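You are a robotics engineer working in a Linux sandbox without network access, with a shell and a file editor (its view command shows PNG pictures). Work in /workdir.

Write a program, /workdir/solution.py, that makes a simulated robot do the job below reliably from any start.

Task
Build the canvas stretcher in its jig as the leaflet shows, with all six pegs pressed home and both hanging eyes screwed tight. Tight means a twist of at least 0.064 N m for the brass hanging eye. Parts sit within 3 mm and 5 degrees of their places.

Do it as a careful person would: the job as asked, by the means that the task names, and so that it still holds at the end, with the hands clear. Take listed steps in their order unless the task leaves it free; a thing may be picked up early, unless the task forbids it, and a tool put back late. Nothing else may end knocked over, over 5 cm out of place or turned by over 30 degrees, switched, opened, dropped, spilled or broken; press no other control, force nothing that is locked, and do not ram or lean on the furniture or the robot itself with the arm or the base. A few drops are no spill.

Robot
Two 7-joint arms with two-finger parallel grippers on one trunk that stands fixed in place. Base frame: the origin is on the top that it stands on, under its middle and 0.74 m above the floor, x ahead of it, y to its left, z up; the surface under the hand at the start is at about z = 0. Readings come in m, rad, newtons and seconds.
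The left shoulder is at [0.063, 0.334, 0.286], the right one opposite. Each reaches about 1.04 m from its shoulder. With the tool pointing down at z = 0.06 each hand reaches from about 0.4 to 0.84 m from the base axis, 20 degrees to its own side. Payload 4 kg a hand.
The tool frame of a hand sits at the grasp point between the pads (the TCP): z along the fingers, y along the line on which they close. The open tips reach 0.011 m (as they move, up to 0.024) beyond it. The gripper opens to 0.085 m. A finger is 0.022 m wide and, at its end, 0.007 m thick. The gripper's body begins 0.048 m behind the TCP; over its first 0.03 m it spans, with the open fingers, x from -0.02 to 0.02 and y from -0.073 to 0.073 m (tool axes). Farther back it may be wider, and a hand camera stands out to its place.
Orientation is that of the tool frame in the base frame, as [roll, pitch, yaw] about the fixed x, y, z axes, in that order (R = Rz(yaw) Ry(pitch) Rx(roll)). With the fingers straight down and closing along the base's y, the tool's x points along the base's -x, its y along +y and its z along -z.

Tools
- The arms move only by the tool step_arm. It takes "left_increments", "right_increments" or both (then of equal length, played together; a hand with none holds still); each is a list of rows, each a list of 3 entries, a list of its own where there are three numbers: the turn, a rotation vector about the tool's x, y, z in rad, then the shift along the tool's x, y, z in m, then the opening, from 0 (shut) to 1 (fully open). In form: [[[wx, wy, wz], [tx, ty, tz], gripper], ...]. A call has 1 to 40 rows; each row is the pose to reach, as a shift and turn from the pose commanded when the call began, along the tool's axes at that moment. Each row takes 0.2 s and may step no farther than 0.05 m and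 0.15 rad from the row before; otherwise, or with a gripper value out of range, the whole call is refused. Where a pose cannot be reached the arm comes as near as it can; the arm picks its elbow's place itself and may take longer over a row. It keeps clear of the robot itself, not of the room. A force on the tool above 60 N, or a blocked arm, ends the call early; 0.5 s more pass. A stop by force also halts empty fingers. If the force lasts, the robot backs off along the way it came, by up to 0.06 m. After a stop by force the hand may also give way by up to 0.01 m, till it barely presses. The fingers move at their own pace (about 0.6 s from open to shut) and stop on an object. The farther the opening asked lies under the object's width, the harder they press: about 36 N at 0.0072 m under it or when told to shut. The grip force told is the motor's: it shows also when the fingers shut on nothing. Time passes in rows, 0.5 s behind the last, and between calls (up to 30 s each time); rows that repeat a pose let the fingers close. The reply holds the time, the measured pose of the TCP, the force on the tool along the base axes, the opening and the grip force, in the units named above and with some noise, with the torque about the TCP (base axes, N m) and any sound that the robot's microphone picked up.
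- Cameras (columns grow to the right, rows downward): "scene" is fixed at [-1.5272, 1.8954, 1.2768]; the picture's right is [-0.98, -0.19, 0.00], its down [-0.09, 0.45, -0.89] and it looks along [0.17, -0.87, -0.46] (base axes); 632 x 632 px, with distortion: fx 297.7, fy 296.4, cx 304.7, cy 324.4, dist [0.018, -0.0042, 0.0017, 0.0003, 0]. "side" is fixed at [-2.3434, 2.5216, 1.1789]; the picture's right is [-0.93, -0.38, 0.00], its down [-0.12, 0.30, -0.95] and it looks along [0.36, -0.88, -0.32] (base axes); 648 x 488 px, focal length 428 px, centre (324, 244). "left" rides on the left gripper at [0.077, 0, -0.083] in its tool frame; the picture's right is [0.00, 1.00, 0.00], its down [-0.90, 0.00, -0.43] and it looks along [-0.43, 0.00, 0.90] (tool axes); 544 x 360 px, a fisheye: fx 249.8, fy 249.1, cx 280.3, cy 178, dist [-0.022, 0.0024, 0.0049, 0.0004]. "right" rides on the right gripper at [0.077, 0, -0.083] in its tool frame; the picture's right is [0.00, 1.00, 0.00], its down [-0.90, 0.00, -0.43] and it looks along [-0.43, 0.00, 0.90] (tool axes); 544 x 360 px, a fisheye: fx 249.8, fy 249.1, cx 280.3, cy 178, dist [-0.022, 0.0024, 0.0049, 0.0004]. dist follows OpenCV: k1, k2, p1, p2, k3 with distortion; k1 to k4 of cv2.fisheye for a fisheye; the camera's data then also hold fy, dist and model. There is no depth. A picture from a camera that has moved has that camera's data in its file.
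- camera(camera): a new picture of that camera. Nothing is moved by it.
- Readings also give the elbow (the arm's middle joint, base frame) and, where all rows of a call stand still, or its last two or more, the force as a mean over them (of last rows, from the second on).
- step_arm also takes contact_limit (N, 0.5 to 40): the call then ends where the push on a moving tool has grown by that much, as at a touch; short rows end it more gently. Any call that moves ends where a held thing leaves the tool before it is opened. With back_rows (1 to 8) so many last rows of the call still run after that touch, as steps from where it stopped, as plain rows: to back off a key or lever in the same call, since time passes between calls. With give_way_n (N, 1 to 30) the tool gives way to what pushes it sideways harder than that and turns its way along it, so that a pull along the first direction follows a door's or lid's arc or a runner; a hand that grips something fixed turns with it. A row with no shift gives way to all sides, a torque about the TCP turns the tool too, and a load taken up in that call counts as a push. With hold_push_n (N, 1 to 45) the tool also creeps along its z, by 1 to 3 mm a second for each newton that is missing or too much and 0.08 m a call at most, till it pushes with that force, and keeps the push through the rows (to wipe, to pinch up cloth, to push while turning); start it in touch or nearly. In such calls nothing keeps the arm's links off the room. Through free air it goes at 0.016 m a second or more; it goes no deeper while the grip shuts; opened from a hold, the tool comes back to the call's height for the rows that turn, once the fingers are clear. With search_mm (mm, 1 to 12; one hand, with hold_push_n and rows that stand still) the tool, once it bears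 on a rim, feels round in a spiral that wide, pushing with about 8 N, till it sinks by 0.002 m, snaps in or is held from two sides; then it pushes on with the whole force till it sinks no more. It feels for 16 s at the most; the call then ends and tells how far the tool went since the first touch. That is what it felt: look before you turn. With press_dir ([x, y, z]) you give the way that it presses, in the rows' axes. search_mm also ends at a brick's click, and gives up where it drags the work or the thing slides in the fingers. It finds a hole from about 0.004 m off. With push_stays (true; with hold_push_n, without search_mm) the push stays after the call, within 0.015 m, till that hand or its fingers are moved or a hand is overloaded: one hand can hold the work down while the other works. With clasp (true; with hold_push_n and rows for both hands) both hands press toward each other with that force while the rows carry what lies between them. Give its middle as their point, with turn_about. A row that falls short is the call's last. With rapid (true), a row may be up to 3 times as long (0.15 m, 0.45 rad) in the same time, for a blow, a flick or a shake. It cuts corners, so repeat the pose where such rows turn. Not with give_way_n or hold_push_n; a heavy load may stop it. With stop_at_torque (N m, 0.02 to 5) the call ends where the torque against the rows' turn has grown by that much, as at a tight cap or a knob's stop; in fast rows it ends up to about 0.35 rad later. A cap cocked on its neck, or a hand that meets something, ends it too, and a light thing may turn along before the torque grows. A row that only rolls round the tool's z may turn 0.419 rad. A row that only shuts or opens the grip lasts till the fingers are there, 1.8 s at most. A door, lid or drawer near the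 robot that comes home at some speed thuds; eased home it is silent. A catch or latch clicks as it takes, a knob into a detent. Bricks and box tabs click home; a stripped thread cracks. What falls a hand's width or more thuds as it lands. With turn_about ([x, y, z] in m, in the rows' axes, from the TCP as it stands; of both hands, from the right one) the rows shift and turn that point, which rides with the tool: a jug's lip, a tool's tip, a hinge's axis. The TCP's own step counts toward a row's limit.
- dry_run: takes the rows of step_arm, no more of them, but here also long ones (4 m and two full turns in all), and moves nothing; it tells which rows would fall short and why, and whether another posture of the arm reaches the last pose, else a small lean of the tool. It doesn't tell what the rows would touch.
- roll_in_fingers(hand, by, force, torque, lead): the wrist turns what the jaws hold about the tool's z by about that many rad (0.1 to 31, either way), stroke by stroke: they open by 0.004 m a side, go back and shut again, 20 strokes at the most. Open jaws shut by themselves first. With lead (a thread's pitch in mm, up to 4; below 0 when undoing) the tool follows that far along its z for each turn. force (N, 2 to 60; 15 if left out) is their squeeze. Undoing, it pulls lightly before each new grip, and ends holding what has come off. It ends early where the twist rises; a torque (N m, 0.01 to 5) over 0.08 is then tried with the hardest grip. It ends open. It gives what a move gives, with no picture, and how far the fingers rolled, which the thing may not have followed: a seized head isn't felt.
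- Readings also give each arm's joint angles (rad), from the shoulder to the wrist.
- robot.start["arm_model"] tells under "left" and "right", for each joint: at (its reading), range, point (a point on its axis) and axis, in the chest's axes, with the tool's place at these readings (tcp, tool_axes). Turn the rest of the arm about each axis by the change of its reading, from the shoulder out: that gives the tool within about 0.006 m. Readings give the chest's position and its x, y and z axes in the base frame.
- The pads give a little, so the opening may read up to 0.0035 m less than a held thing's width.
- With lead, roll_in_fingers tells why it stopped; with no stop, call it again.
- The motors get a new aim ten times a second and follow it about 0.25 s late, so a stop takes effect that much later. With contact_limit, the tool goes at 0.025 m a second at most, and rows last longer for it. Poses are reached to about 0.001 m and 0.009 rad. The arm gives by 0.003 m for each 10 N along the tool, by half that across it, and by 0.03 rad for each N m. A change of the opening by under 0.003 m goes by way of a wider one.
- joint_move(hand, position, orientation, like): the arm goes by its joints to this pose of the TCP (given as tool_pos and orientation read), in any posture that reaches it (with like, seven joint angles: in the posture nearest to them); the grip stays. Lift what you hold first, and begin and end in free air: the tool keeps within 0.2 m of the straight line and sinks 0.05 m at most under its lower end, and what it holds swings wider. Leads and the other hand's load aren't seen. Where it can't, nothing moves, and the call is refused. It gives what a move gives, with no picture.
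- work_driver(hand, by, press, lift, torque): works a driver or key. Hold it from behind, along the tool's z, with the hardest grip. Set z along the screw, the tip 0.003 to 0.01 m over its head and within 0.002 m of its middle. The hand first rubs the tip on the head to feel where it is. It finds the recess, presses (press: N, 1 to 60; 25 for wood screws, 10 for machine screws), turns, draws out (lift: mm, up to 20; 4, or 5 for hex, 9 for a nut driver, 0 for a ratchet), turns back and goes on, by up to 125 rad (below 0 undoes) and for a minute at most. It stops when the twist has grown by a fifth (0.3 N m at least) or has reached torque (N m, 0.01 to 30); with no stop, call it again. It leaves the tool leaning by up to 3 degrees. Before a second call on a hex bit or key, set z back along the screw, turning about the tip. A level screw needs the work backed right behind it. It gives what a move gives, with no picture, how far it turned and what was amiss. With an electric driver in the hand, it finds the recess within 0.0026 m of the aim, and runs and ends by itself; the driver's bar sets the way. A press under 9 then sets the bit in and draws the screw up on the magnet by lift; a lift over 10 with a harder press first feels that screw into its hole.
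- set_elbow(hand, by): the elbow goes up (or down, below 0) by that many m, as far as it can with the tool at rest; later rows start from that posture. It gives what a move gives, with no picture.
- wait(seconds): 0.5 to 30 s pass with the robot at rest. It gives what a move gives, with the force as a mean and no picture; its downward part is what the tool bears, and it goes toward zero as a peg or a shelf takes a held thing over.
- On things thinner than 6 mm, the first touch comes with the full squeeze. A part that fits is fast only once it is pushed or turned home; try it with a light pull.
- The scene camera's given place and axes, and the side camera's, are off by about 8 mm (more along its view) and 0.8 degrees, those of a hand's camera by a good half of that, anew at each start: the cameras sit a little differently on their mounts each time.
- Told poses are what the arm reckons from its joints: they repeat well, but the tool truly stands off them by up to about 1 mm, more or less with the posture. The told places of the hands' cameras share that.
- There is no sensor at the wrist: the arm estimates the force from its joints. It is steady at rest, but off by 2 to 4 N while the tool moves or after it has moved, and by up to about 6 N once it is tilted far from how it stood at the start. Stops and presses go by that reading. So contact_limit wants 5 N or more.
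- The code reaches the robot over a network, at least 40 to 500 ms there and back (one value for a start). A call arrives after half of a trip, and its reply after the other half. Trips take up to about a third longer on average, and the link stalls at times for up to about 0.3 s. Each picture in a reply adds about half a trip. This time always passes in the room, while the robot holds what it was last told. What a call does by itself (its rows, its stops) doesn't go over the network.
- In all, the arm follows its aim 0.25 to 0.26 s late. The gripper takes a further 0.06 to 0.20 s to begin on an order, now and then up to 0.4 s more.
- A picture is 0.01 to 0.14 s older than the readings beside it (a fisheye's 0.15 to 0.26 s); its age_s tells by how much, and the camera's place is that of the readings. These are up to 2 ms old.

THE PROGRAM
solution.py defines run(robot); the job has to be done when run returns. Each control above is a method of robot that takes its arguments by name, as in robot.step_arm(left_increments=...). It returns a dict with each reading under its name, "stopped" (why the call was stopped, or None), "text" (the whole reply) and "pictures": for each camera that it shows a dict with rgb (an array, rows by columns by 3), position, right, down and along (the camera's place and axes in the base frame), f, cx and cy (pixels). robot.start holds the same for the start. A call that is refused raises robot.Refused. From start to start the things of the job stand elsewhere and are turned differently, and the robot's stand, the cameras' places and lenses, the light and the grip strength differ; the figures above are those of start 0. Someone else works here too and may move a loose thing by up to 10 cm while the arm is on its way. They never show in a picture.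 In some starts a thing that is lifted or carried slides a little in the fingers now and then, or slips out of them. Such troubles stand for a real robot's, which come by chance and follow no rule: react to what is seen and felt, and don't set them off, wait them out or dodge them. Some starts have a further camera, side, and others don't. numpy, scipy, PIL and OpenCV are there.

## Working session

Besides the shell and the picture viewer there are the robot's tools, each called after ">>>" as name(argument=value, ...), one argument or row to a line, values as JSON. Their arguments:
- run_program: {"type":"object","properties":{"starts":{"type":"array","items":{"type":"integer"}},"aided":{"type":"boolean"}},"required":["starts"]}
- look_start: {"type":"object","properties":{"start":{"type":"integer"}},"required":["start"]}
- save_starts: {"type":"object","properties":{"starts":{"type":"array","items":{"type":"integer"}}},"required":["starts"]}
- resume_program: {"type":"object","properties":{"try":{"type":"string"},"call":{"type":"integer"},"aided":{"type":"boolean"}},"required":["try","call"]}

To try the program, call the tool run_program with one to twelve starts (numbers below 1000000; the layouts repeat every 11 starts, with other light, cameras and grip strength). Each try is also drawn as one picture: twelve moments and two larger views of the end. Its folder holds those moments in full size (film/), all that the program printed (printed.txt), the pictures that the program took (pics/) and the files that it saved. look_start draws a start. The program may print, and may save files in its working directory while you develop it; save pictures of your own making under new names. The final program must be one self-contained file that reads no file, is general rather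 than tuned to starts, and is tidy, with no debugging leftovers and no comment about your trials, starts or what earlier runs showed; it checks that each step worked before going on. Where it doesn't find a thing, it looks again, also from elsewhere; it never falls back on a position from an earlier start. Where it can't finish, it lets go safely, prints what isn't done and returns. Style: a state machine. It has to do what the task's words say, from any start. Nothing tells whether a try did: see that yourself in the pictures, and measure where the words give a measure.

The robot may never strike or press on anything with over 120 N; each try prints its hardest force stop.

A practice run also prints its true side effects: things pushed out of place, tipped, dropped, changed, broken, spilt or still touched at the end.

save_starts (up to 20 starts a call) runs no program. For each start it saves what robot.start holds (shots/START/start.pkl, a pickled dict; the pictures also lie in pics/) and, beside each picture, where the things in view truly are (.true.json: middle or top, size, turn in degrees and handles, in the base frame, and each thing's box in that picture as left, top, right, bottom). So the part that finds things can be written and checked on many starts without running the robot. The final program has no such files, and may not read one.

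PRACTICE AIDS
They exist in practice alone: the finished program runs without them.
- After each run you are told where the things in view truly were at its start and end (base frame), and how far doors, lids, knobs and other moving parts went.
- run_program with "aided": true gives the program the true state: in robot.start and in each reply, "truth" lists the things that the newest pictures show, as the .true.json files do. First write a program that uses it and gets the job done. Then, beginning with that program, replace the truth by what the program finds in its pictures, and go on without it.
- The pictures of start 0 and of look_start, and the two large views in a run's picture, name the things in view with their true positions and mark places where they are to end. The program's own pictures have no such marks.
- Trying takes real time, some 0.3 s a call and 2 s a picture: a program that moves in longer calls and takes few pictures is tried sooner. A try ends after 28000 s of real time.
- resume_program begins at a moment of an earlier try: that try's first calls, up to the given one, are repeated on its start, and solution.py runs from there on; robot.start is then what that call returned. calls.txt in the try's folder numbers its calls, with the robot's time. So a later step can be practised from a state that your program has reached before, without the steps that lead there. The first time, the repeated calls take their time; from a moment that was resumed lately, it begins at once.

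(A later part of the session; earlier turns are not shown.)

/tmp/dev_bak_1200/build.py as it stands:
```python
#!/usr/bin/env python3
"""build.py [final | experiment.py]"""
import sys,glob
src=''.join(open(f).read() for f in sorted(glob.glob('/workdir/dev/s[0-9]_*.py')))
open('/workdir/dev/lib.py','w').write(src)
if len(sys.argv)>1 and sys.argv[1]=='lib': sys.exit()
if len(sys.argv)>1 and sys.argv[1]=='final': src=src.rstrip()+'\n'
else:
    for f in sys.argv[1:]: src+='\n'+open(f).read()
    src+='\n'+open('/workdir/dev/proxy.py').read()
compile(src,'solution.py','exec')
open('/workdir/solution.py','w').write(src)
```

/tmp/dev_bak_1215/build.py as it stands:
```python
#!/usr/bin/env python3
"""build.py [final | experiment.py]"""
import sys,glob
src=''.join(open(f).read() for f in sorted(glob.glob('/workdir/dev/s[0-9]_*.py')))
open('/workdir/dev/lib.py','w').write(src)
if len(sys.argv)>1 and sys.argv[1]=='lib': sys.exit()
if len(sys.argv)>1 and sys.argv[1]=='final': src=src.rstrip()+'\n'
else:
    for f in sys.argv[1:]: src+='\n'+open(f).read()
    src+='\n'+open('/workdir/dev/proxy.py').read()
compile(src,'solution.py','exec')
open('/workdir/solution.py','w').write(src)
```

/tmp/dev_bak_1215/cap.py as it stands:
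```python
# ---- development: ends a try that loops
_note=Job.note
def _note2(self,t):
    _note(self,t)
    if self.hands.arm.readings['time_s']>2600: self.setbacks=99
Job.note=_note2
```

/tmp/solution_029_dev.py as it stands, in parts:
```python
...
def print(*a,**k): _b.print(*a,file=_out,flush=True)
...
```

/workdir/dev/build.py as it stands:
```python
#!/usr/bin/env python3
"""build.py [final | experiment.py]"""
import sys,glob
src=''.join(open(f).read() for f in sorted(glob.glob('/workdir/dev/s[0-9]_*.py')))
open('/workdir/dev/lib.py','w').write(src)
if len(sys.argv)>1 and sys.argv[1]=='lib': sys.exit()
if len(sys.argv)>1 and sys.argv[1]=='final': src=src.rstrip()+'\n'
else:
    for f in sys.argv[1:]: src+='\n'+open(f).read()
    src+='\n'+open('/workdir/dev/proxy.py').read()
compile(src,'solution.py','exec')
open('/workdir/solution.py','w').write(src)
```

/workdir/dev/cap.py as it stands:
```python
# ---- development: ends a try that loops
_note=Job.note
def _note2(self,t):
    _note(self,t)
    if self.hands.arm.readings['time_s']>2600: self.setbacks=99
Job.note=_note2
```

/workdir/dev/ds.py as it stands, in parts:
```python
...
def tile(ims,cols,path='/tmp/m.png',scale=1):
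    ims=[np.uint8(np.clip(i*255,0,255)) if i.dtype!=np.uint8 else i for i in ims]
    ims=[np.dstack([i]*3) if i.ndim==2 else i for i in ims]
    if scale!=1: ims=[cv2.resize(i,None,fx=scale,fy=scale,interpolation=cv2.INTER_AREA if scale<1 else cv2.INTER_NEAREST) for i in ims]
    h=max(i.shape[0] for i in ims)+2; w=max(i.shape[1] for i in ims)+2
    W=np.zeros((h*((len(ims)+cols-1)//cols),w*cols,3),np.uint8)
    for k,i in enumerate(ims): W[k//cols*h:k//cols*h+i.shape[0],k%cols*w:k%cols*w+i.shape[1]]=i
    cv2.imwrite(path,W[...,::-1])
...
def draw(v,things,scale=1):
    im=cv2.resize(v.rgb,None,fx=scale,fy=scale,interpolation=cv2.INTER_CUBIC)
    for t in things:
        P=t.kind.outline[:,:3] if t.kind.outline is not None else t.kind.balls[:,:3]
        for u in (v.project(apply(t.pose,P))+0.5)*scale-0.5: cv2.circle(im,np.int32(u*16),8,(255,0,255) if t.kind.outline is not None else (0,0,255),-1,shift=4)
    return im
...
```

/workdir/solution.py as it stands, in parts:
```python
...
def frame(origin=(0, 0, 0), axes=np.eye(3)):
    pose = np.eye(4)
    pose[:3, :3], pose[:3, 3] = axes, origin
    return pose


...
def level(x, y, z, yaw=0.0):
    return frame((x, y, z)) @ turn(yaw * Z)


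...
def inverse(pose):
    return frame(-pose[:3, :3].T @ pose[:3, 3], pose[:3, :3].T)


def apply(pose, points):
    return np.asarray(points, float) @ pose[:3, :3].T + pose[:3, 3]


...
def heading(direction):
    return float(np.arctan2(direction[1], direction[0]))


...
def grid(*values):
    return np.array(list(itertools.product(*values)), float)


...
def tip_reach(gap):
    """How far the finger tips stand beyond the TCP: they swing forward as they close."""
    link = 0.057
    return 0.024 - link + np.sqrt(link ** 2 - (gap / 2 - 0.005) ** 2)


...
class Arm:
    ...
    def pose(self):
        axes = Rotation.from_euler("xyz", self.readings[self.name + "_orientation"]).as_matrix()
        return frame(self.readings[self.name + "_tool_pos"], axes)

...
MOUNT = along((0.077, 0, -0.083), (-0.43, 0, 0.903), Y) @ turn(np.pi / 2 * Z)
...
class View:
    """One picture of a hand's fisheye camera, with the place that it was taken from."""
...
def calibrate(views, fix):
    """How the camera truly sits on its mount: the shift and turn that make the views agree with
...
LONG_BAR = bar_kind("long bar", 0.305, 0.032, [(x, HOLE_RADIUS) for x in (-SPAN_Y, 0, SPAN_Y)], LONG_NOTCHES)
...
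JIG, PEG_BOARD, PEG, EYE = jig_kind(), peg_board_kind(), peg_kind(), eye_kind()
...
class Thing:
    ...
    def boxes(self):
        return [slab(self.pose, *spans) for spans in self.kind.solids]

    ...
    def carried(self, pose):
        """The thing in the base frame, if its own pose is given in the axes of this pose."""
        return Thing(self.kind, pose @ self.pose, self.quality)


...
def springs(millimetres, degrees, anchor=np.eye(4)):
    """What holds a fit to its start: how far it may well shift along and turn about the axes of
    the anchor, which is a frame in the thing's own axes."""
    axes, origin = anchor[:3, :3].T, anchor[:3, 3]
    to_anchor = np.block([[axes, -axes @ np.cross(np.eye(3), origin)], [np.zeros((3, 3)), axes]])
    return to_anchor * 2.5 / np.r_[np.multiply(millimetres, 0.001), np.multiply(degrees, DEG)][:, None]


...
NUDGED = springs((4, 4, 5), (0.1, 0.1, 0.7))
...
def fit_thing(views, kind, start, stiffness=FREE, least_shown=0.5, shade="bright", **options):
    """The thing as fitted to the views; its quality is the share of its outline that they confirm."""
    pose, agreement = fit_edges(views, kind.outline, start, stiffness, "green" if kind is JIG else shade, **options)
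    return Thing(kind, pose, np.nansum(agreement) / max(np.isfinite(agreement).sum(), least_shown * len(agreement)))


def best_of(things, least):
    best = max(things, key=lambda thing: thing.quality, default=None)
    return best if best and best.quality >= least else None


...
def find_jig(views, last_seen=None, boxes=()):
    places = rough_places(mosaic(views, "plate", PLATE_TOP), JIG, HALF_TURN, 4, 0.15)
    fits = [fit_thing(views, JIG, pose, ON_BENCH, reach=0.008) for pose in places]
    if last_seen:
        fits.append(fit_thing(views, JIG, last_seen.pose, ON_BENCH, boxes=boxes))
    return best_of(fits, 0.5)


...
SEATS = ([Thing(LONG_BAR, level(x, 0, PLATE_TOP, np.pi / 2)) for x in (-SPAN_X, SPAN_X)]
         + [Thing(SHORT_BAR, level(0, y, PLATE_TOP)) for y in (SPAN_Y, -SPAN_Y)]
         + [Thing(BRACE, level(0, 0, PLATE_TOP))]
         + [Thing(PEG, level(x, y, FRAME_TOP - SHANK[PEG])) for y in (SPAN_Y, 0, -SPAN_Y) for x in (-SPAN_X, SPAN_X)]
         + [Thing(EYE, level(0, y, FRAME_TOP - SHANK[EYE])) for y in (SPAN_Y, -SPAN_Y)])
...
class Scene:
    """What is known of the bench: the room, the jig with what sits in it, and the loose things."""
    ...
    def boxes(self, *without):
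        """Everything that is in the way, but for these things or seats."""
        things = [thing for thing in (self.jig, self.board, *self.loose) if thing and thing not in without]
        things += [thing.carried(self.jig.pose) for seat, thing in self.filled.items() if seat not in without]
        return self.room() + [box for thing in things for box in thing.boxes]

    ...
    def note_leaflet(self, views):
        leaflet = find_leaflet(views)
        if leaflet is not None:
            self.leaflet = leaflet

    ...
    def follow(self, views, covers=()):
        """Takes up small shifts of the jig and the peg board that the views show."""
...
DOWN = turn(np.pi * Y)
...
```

View /tmp/m.png

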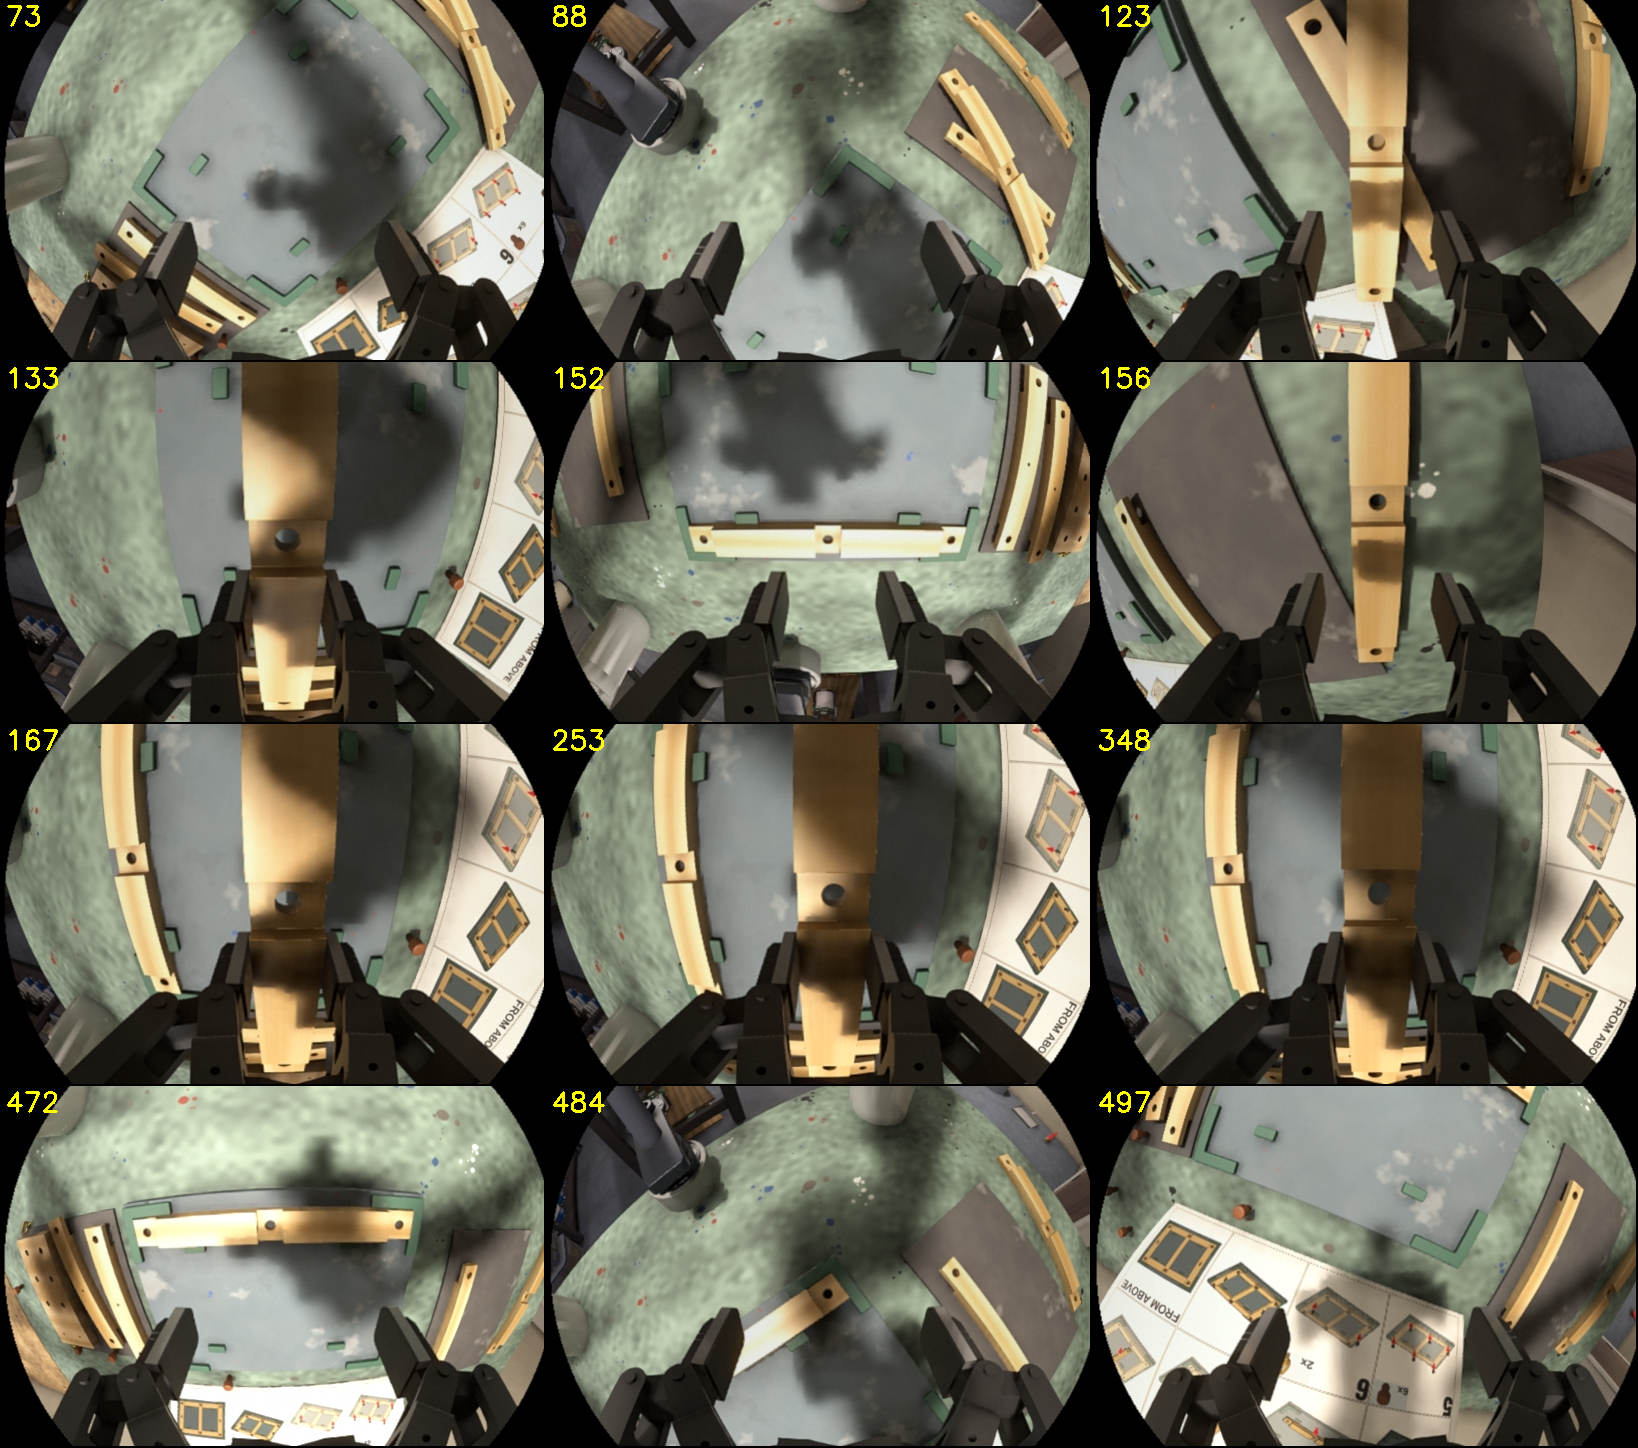

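```bash
cd /workdir; python3 dev/build.py dev/probe.py dev/cap.py; cat dev/tds | head -30
```

```text
#!/bin/bash
# tds RUN... : touch-downs per lay_bar / insert, troubles
for r in "$@"; do echo -n "$r "; awk '/^== /{p=0} /^== lay_bar/{p=1;printf " B%s:",$NF} /^== insert/{p=1;printf " I%s:",$NF} /^== set_down/{printf " SD"} /^== survey/{printf " SV"} /^== right_eye/{printf " R"} /^!!/{printf " !!"} p&&/touch_down/{printf "%.0f,",$3} END{print ""}' runs/$r/out.txt; done
```

>>> run_program(
  starts=[102,104,107,108],
  aided=true,
)

```text
start 102: the program ran to its end; ended at 1492 s after 789 calls; force stops 0; side effects: none; picture: runs/033_start102/film.png
truly, at the start (base frame, m): long stretcher bar middle [0.4, 0.423, 0.012], turned -17.0 degrees; long stretcher bar middle [0.428, 0.274, 0.015], turned 2.0 degrees; narrow cross brace middle [0.43, 0.21, 0.015], turned 2.0 degrees; short stretcher bar middle [0.353, -0.288, 0.015], turned 0.0 degrees; short stretcher bar middle [0.33, -0.353, 0.015], turned -173.0 degrees; wooden peg middle [0.624, -0.383, 0.014], turned -143.0 degrees; wooden peg middle [0.568, -0.436, 0.014], turned 114.0 degrees; wooden peg middle [0.335, -0.597, 0.014], turned -145.0 degrees; wooden peg middle [0.466, -0.456, 0.02], turned -63.0 degrees; wooden peg middle [0.518, -0.153, 0.014], turned 75.0 degrees; wooden peg middle [0.467, -0.36, 0.02], turned 7.0 degrees; brass hanging eye middle [0.216, -0.478, 0.005], turned -167.0 degrees; brass hanging eye middle [0.489, -0.496, 0.006], turned -95.0 degrees; peg board middle [0.353, -0.385, 0.013], turned -90.0 degrees; stretcher jig middle [0.353, -0.06, 0.013], turned -90.0 degrees; stretcher leaflet middle [0.643, -0.06, 0.133], turned -90.0 degrees
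truly, at the end (base frame, m): long stretcher bar middle [0.451, -0.06, 0.026], turned -90.0 degrees; long stretcher bar middle [0.254, -0.06, 0.026], turned -90.0 degrees; narrow cross brace middle [0.353, -0.06, 0.026], turned 0.0 degrees; short stretcher bar middle [0.353, 0.076, 0.026], turned 180.0 degrees; short stretcher bar middle [0.352, -0.196, 0.026], turned 180.0 degrees; wooden peg middle [0.254, -0.196, 0.033], turned -24.0 degrees; wooden peg middle [0.254, 0.077, 0.033], turned -168.0 degrees; wooden peg middle [0.452, 0.076, 0.033], turned -124.0 degrees; wooden peg middle [0.254, -0.06, 0.033], turned 76.0 degrees; wooden peg middle [0.451, -0.06, 0.033], turned 95.0 degrees; wooden peg middle [0.451, -0.197, 0.033], turned -56.0 degrees; brass hanging eye middle [0.352, -0.196, 0.041], turned -22.0 degrees; brass hanging eye middle [0.353, 0.076, 0.041], turned 42.0 degrees; stretcher jig middle [0.353, -0.06, 0.013], turned -90.0 degrees; stretcher leaflet middle [0.643, -0.06, 0.133], turned -90.0 degrees; bar board middle [0.428, 0.274, 0.003], turned -88.0 degrees
truly, parts that move: white picture box inner wall turns from 90 (shut) to 0 (open) degrees: 0 at the start, 0 to 0 on the way, 0 at the end
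done 13/13 t=1491 219:the peg is not where it was seen; 593:the fingers missed the eye; 633:stopped (right hand): the held thing left the tool

start 104: the program ran to its end; ended at 1374 s after 580 calls; force stops 0; side effects: none; picture: runs/033_start104/film.png
truly, at the start (base frame, m): long stretcher bar middle [0.36, 0.42, 0.014], turned -32.0 degrees; long stretcher bar middle [0.362, 0.301, 0.015], turned -6.0 degrees; narrow cross brace middle [0.225, 0.216, 0.015], turned -8.0 degrees; short stretcher bar middle [0.303, -0.288, 0.015], turned 0.0 degrees; short stretcher bar middle [0.303, -0.35, 0.015], turned 0.0 degrees; wooden peg middle [0.204, -0.519, 0.014], turned -60.0 degrees; wooden peg middle [0.254, -0.507, 0.023], turned -75.0 degrees; wooden peg middle [0.456, -0.488, 0.008], turned -82.0 degrees; wooden peg middle [0.44, -0.423, 0.014], turned 80.0 degrees; wooden peg middle [0.4, -0.594, 0.014], turned 100.0 degrees; wooden peg middle [0.195, -0.392, 0.02], turned -60.0 degrees; brass hanging eye middle [0.174, -0.262, 0.008], turned -93.0 degrees; brass hanging eye middle [0.421, -0.311, 0.01], turned -77.0 degrees; stretcher jig middle [0.303, -0.06, 0.013], turned -90.0 degrees; stretcher leaflet middle [0.595, -0.104, 0.133], turned -90.0 degrees; peg board middle [0.303, -0.385, 0.013], turned -90.0 degrees
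truly, at the end (base frame, m): long stretcher bar middle [0.402, -0.06, 0.026], turned -90.0 degrees; long stretcher bar middle [0.205, -0.06, 0.026], turned 90.0 degrees; narrow cross brace middle [0.303, -0.06, 0.026], turned 0.0 degrees; short stretcher bar middle [0.303, 0.076, 0.026], turned 180.0 degrees; short stretcher bar middle [0.303, -0.197, 0.026], turned 0.0 degrees; wooden peg middle [0.402, -0.06, 0.033], turned 21.0 degrees; wooden peg middle [0.205, 0.077, 0.033], turned -142.0 degrees; wooden peg middle [0.205, -0.196, 0.033], turned 99.0 degrees; wooden peg middle [0.402, -0.197, 0.033], turned 77.0 degrees; wooden peg middle [0.205, -0.06, 0.033], turned -96.0 degrees; wooden peg middle [0.402, 0.076, 0.033], turned 3.0 degrees; brass hanging eye middle [0.303, -0.197, 0.041], turned -118.0 degrees; brass hanging eye middle [0.303, 0.076, 0.041], turned -160.0 degrees; stretcher jig middle [0.303, -0.06, 0.013], turned -90.0 degrees; stretcher leaflet middle [0.595, -0.104, 0.133], turned -90.0 degrees; bar board middle [0.362, 0.301, 0.003], turned -96.0 degrees
truly, parts that move: white picture box front wall turns from 90 (shut) to 0 (open) degrees: -0 at the start, -0 to -0 on the way, -0 at the end; white picture box right side turns from 90 (shut) to 0 (open) degrees: 0 at the start, 0 to 0 on the way, 0 at the end
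done 13/13 t=1373

start 107: the program ran to its end; ended at 1172 s after 627 calls; force stops 0; side effects: none; picture: runs/033_start107/film.png
truly, at the start (base frame, m): long stretcher bar middle [0.361, 0.314, 0.015], turned 9.0 degrees; long stretcher bar middle [0.309, 0.234, 0.015], turned -3.0 degrees; narrow cross brace middle [0.306, 0.17, 0.015], turned -3.0 degrees; short stretcher bar middle [0.303, -0.288, 0.015], turned 0.0 degrees; short stretcher bar middle [0.303, -0.35, 0.015], turned 0.0 degrees; wooden peg middle [0.458, -0.311, 0.014], turned -60.0 degrees; wooden peg middle [0.297, -0.39, 0.02], turned 173.0 degrees; wooden peg middle [0.359, -0.548, 0.014], turned 25.0 degrees; wooden peg middle [0.541, -0.439, 0.014], turned -114.0 degrees; wooden peg middle [0.166, -0.409, 0.01], turned -99.0 degrees; wooden peg middle [0.493, -0.381, 0.014], turned 82.0 degrees; brass hanging eye middle [0.123, -0.465, 0.004], turned 163.0 degrees; brass hanging eye middle [0.136, -0.336, 0.004], turned -175.0 degrees; stretcher jig middle [0.303, -0.06, 0.013], turned -90.0 degrees; stretcher leaflet middle [0.598, -0.108, 0.133], turned -89.0 degrees; peg board middle [0.303, -0.385, 0.013], turned -90.0 degrees
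truly, at the end (base frame, m): long stretcher bar middle [0.401, -0.06, 0.026], turned -90.0 degrees; long stretcher bar middle [0.204, -0.06, 0.026], turned -90.0 degrees; narrow cross brace middle [0.303, -0.06, 0.026], turned 0.0 degrees; short stretcher bar middle [0.303, -0.196, 0.026], turned 0.0 degrees; short stretcher bar middle [0.303, 0.077, 0.026], turned 180.0 degrees; wooden peg middle [0.401, -0.06, 0.033], turned -42.0 degrees; wooden peg middle [0.204, 0.077, 0.033], turned -147.0 degrees; wooden peg middle [0.204, -0.196, 0.033], turned -6.0 degrees; wooden peg middle [0.401, 0.076, 0.033], turned -37.0 degrees; wooden peg middle [0.401, -0.197, 0.033], turned -92.0 degrees; wooden peg middle [0.204, -0.06, 0.033], turned 142.0 degrees; brass hanging eye middle [0.303, -0.196, 0.041], turned 39.0 degrees; brass hanging eye middle [0.303, 0.077, 0.041], turned 41.0 degrees; stretcher jig middle [0.303, -0.06, 0.013], turned -90.0 degrees; stretcher leaflet middle [0.598, -0.108, 0.133], turned -89.0 degrees; bar board middle [0.309, 0.234, 0.003], turned -93.0 degrees
truly, parts that move: white picture box inner wall turns from 90 (shut) to 0 (open) degrees: 0 at the start, 0 to 0 on the way, 0 at the end; white picture box front wall turns from 90 (shut) to 0 (open) degrees: -0 at the start, -0 to -0 on the way, -0 at the end
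done 13/13 t=1171 336:the right arm cannot get there

start 108: the program ran to its end; ended at 1748 s after 831 calls; force stops 0; side effects: none; picture: runs/033_start108/film.png
truly, at the start (base frame, m): long stretcher bar middle [0.313, 0.403, 0.013], turned 46.0 degrees; long stretcher bar middle [0.353, 0.25, 0.015], turned 4.0 degrees; narrow cross brace middle [0.293, 0.182, 0.015], turned -174.0 degrees; short stretcher bar middle [0.353, -0.288, 0.015], turned 0.0 degrees; short stretcher bar middle [0.353, -0.35, 0.015], turned 0.0 degrees; wooden peg middle [0.215, -0.369, 0.014], turned 47.0 degrees; wooden peg middle [0.242, -0.547, 0.014], turned 20.0 degrees; wooden peg middle [0.567, -0.354, 0.014], turned 30.0 degrees; wooden peg middle [0.302, -0.575, 0.014], turned -116.0 degrees; wooden peg middle [0.181, -0.439, 0.014], turned 40.0 degrees; wooden peg middle [0.643, -0.376, 0.014], turned -4.0 degrees; brass hanging eye middle [0.202, -0.316, 0.004], turned -104.0 degrees; brass hanging eye middle [0.31, -0.518, 0.005], turned 77.0 degrees; stretcher jig middle [0.353, -0.06, 0.013], turned -90.0 degrees; peg board middle [0.353, -0.385, 0.013], turned -90.0 degrees; stretcher leaflet middle [0.649, -0.038, 0.133], turned -91.0 degrees
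truly, at the end (base frame, m): long stretcher bar middle [0.451, -0.06, 0.026], turned -90.0 degrees; long stretcher bar middle [0.254, -0.06, 0.026], turned -90.0 degrees; narrow cross brace middle [0.353, -0.06, 0.026], turned 180.0 degrees; short stretcher bar middle [0.353, -0.197, 0.026], turned 0.0 degrees; short stretcher bar middle [0.353, 0.076, 0.026], turned 180.0 degrees; wooden peg middle [0.451, 0.076, 0.033], turned 88.0 degrees; wooden peg middle [0.254, -0.196, 0.033], turned 151.0 degrees; wooden peg middle [0.451, -0.197, 0.033], turned 172.0 degrees; wooden peg middle [0.255, 0.077, 0.033], turned 38.0 degrees; wooden peg middle [0.254, -0.06, 0.033], turned 59.0 degrees; wooden peg middle [0.451, -0.06, 0.033], turned 56.0 degrees; brass hanging eye middle [0.353, -0.197, 0.041], turned 0.0 degrees; brass hanging eye middle [0.353, 0.076, 0.041], turned -139.0 degrees; stretcher jig middle [0.353, -0.06, 0.013], turned -90.0 degrees; stretcher leaflet middle [0.649, -0.038, 0.133], turned -91.0 degrees; bar board middle [0.353, 0.25, 0.003], turned -86.0 degrees
truly, parts that move: white picture box inner wall turns from 90 (shut) to 0 (open) degrees: 0 at the start, 0 to 0 on the way, 0 at the end; white picture box front wall turns from 90 (shut) to 0 (open) degrees: -0 at the start, -0 to -0 on the way, -0 at the end
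done 13/13 t=1747 47:the long bar is no longer where it was; 238:stopped (right hand): the held thing left the tool; 490:stopped (right hand): the held thing left the tool
```

```bash
cd /workdir && python3 dev/build.py final && md5sum solution.py && cat runs/032_start102/pics/167_left.json && cat >> dev/ds.py <<'E'

class PicArm:
    def __init__(s,name): s.name=name; s.camera_fix=np.zeros(6); s.cast=None
def pic_view(run,n,arm,gap=0.085):
    """a view from the pictures that a final-build try left"""
    import json
    f=glob.glob(f'/workdir/runs/{run}/pics/{n:03d}_{arm.name}.png')[0]; j=json.load(open(f[:-4]+'.json'))
    j['rgb']=cv2.imread(f)[...,::-1].copy()
    cam=frame(j['position'],Rotation.from_matrix(np.array([j['right'],j['down'],j['along']]).T).as_matrix())
    arm.pose=cam@inverse(MOUNT); arm.gap=gap
    cols=np.vstack([grid([0.063],[y],np.linspace(0,0.286,13),[0.048]) for y in (0.334,-0.334)])
    return View(j,arm,cols)
def pic_numbers(run,hand):
    return sorted(int(f.split('/')[-1].split('_')[0]) for f in glob.glob(f'/workdir/runs/{run}/pics/*_{hand}.png'))
E
cat > /tmp/a1.py <<'E'
from ds import *
run='032_start102'; arm=PicArm('left'); N=pic_numbers(run,'left'); print(N[:30])
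V=[pic_view(run,n,arm) for n in N[:7]]
arm.camera_fix=calibrate(V,np.zeros(6)); print('fix',arm.camera_fix*[1e3,1e3,1e3,57,57,57])
def d(t): return '%s q%.2f %s yaw%.2f tilt %s'%(t.kind.name,t.quality,(t.centre*1e3).round(1),np.degrees(heading(t.pose[:3,0])),np.degrees(t.pose[2,:2]).round(1))
jig=find_jig(V); print(d(jig))
sc=Scene(); sc.jig=jig; sc.note_leaflet(V)
ims=[]
for n in (133,152,167,204,253,348):
    v=pic_view(run,n,arm,0.030 if n!=152 else 0.043)
    if n==152:
        sc.filled[SEATS[0]]=SEATS[0]; sc.follow([v]); print(n,d(sc.jig)); continue
    held=Thing(LONG_BAR,inverse(level(-0.027,0,0.018-0.013+tip_reach(0.032),np.pi)@DOWN)) if n in(133,167) else held
    load=held.carried(arm.pose)
    st=springs((8,1.5,1.5),(0.5,4,1),inverse(held.pose))
    fits=[fit_thing([v],LONG_BAR,load.pose@frame(s*X),st,0.2,'warm') for s in (0,-0.009,0.009)]
    for f in fits: print('   ',d(f),'in tool',(apply(inverse(arm.pose),f.centre)*1e3).round(1))
    fits[0].quality+=0.05; fit=best_of(fits,-1); held=fit.carried(inverse(arm.pose))
    sc.follow([v],fit.boxes); j=fit_thing([v],JIG,sc.jig.pose,NUDGED,0.1,boxes=sc.boxes(sc.jig)+fit.boxes); print(n,d(sc.jig),'q',j.quality)
    ims.append(draw(v,[fit,sc.jig],1.5))
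tile(ims,2)
E
dev/py /tmp/a1.py
```

```text
cc9537e36dbcc5773d7fe59737e7f586  solution.py
{"position": [0.382, -0.0114, 0.2124], "right": [1.0, -0.0012, -0.0001], "down": [-0.001, -0.901, 0.4337], "along": [-0.0007, -0.4337, -0.901], "f": 249.8, "cx": 280.3, "cy": 178.0, "fy": 249.1, "dist": [-0.022, 0.0024, 0.0049, 0.0004], "model": "fisheye", "age_s": 0.19}[0, 4, 8, 12, 16, 19, 23, 58, 73, 77, 81, 84, 88, 91, 123, 133, 152, 156, 167, 204, 253, 348, 472, 475, 478, 481, 484, 488, 491, 494]
fix [-3.46191479  2.22638651  9.40419064  0.26428551  0.30169165  0.04712236]
jig q0.99 [352.6 -61.5   8.9] yaw-0.02 tilt [-0. -0.]
    long bar q0.49 [323.  -61.7 111. ] yaw90.13 tilt [-1.8 -0.2] in tool [26.8  0.  18.8]
    long bar q0.46 [323.2 -76.2 111.3] yaw90.21 tilt [-1.1 -0.2] in tool [12.3  0.1 18.5]
    long bar q0.67 [323.  -61.4 111.5] yaw90.22 tilt [-0.5 -0.2] in tool [27.1 -0.  18.3]
133 jig q0.99 [352.9 -62.2   8.5] yaw-0.05 tilt [0. 0.] q 0.9122807017543859
152 jig q0.99 [352.2 -61.6   8.5] yaw-0.03 tilt [0. 0.]
    long bar q0.70 [381.9 -61.7 111.5] yaw90.00 tilt [-0.7  0. ] in tool [27.1 -0.  18.1]
    long bar q0.32 [381.9 -69.2 111.1] yaw90.01 tilt [-1.9  0. ] in tool [19.6 -0.1 18.6]
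    long bar q0.78 [381.9 -61.5 111.7] yaw89.97 tilt [-0.5  0. ] in tool [27.3  0.  17.9]
167 jig q0.99 [352.2 -62.1   8.5] yaw-0.12 tilt [0. 0.] q 0.975
    long bar q0.70 [381.1 -61.6 109.8] yaw89.62 tilt [-3.8  0.1] in tool [28.2 -0.  19.4]
    long bar q0.54 [381.1 -72.1 109.7] yaw89.64 tilt [-1.9  0.1] in tool [17.7  0.1 19.3]
    long bar q0.72 [381.  -61.4 110.2] yaw89.53 tilt [-3.8  0.1] in tool [28.4 -0.  19. ]
204 jig q0.99 [351.2 -63.3   8.5] yaw-0.34 tilt [0. 0.] q 0.9743589743589743
    long bar q0.61 [381.1 -62.7 108.5] yaw89.15 tilt [-3.6  0.2] in tool [28.5  0.1 21.6]
    long bar q0.49 [380.9 -74.2 108.6] yaw89.18 tilt [-3.4  0.2] in tool [17.1 -0.  20.7]
    long bar q0.42 [380.8 -61.  109.1] yaw89.54 tilt [0.  0.2] in tool [30.3 -0.2 21.2]
253 jig q0.99 [352.  -66.6   8.5] yaw-0.77 tilt [0. 0.] q 0.9736842105263158
    long bar q0.80 [381.9 -66.8 109.3] yaw89.28 tilt [-3.2 -0. ] in tool [28.7  0.2 23.7]
    long bar q0.42 [381.7 -79.7 109.2] yaw89.18 tilt [-2.8 -0. ] in tool [15.9 -0.  22. ]
    long bar q0.56 [381.8 -61.  109.4] yaw89.12 tilt [-0.9  0. ] in tool [34.4  0.1 24.3]
348 jig q0.99 [353.4 -68.9   8.5] yaw-0.98 tilt [0. 0.] q 0.9736842105263158
```

```bash
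cd /workdir && python3 - <<'E'
L=[l.split() for l in open('runs/032_start102/calls.txt') if l[0].isdigit()]
t0=0;out=[]
for l in L:
    n,t,name=int(l[0]),float(l[1]),l[3]
    if 108<=n<=345: out.append(('\n%d '%n if name=='camera' else '')+{'step_arm':'','joint_move':'J','wait':'W','camera':'C'}[name]+'%.1f'%(t-t0))
    t0=t
print(' '.join(out))
E
head -3 runs/032_start102/calls.txt; dev/tds 033_start102 033_start104 033_start107 033_start108; dev/tds $(cd runs; ls -d 029_* 028_*) | sed 's/ I.*//'
```

```text
J2.2 W1.1 
110 C0.1 1.5 1.6 1.0 1.0 1.0 2.2 0.8 1.0 1.0 1.0 1.0 2.0 1.0 1.2 J5.0 W1.1 
127 C0.1 1.2 J3.5 W1.1 
131 C0.1 1.1 3.2 1.0 1.2 1.7 1.2 J2.9 J1.2 W1.2 
141 C0.0 1.6 1.6 1.0 1.0 1.0 1.8 0.8 1.0 1.0 1.0 2.1 0.8 1.0 1.0 1.0 1.1 1.8 0.8 1.0 1.0 1.0 1.1 1.5 0.8 1.1 1.0 1.0 1.0 1.7 0.8 1.4 J1.4 W1.1 
175 C0.1 1.5 1.6 1.0 1.0 1.0 1.7 0.8 1.0 1.1 1.0 1.6 0.8 1.0 1.0 1.2 1.0 1.8 0.8 1.0 1.1 1.0 1.0 2.3 0.8 1.0 1.1 1.0 1.0 1.6 0.8 1.0 1.0 1.0 1.6 0.8 1.0 1.1 1.0 1.0 1.4 1.4 0.8 1.4 J1.4 W1.1 
221 C0.1 1.5 1.6 1.0 1.7 0.8 1.0 1.0 1.1 1.0 1.8 0.8 1.0 1.0 1.0 1.0 1.7 0.9 1.0 1.0 1.0 1.0 1.5 0.8 1.0 1.0 1.0 1.0 1.8 1.0 1.0 1.0 1.0 1.0 1.6 1.0 1.1 1.0 1.0 1.0 1.5 0.8 1.0 1.0 1.0 1.0 1.7 0.8 1.0 1.1 1.0 1.0 1.5 0.8 1.2 1.1 1.0 1.0 2.1 0.8 1.0 1.0 1.8 0.8 1.0 1.0 1.0 1.0 1.5 0.8 1.0 1.0 1.2 1.0 1.5 0.8 1.0 1.0 1.0 1.0 1.8 0.8 1.0 1.0 1.0 1.1 1.7 0.8 1.6 J1.4 W1.2 
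312 C0.1 1.6 1.6 1.0 1.0 1.0 1.8 0.8 1.0 1.0 1.1 1.0 1.5 0.8 1.0 1.0 1.0 1.0 1.8 0.8 1.0 1.0 1.0 1.1 1.8 0.8 1.0 1.0 1.0 1.0 1.7 0.8 1.0 1.0
1 0.9 s step_arm
2 3.0 s joint_move
3 4.2 s wait
033_start102  SV B0:5,4,5,5,5,5,5,0, B1:6,1, B2:0, B3:-0, B4:-1, !! SV SD I5:-0,-7, I6:-0,-8, I7:-2,-8, I8:-0,-8, I9:-0,-8, I10:-1,-8, R I11:-1,-8, !! SD R !! SV R I12:-1,-8,
033_start104  SV B0:0, B1:5,0, B2:0, B3:1, B4:-0, I5:-1,-8, I6:-1,-8, I7:-0,-8, I8:-0,-8, I10:-0,-6, I9:-3,-0,-6,-6, R I11:-3,-8, SD R I12:-1,-8,
033_start107  SV B0:1, B1:2, B2:0, B3:0, B4:1, I5:-0,-8, I6:-0,-8, I7:-3,0,-0,-8, I8:-0,-8, I9: !! SD SD I9:-0,-8, I10:-1,-8, SD R I11:-2,-8, R I12:-3,-8,
033_start108  SV !! SV B0:1, B1:4,4,1, B2:0, B3:1, B4:0, I5: !! SV I5:0,-7, I6:0,-6, I7:-0,-0,0,-0,-7, I8:-0,-6,-7, I9: !! SV SD I9:-1,-8, I10:-1,-8, SD R I11:-3,-8, R I12:-3,-8,
028_start64  SV B0:4,-0, B1:4,4,4,4,4,0, B2:-0, B3:-0, B4:6,6,-1,
028_start65  SV B0:0, B1:5,0, B2:0, B3:0, B4:-1, !! SV
028_start66  SV B0: !! SV B0:4,1, B1:1, B2:0, !! SV !! !! SV SV B3:1, B4:-0,
028_start67  SV B0:6,-0, B1:-0, B2:1, B3:0, B4:-1, !!
028_start68  SV B0:7,-0, B1:5,0, B2:5,1, B3:-0, B4:-1,
028_start69  SV B0:8,0, !! SV B1:5,1, B2:2, B3:1, B4:-0,
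028_start70  SV B0:5,0, B1:6,6,1, B2:1, !! SV B3:0, B4:0,
028_start71  SV B0:-0, B1:4,-0, B2:-1, B3:-0, B4:-1,
028_start72  SV B0:6,0, B1:1, B2:0, !! SV B3:0, B4:3,3,2,
028_start73  SV B0:5,0, B1:5,0, B2:1, B3:0, B4:-0,
028_start74  SV B0:8,-0, B1:5,0, B2:-1, B3:-1, B4:8,8,-0,
028_start75  SV B0:5,0, B1:-0, B2:-0, B3:-0, B4:-1,
029_start76  SV B0:3,0, B1:6,1, B2:1, B3:1, B4:-0, !! SV
029_start77  SV B0:5,5,1, B1:6,6,1, B2:-0, B3:6,6,-0, B4:-0,
029_start78  SV B0:6,2, B1:4,4,1, B2:0, B3: !! SV B3:9,6,0, B4:-0,
029_start79  SV B0:6,2,1, B1:6,1, B2:0, B3:0, B4:-0,
029_start80  SV B0:5,0, B1:5,1, B2:0, B3:0, B4:0,
029_start81  SV B0:6,1, B1:0, B2:0, B3:0, B4:8,9,0,
029_start82  SV B0:1, B1:1, B2: !! SD B2:10,10,1, B3:8,10,1, B4:8,8,7,0,
029_start83  SV B0:5,0, B1:5,-0, B2:-0, B3:0, B4:7,8,6,-0,
029_start84  SV B0:5,-0, B1:7,-0, B2:0, B3:0, B4:-0,
029_start85  SV !! SV B0:0, B1:1, B2:0, B3:0, !! SV B4:3,3,3,-0,
029_start86  SV B0:6,1, B1:5,4,1, B2:-0, B3:7,8,-0, B4:8,9,1,
029_start87  SV B0:0, B1:6,6,6,6,5,6,6,6,1, B2:0, B3:8,8,-0, B4:-0, !! SV
```

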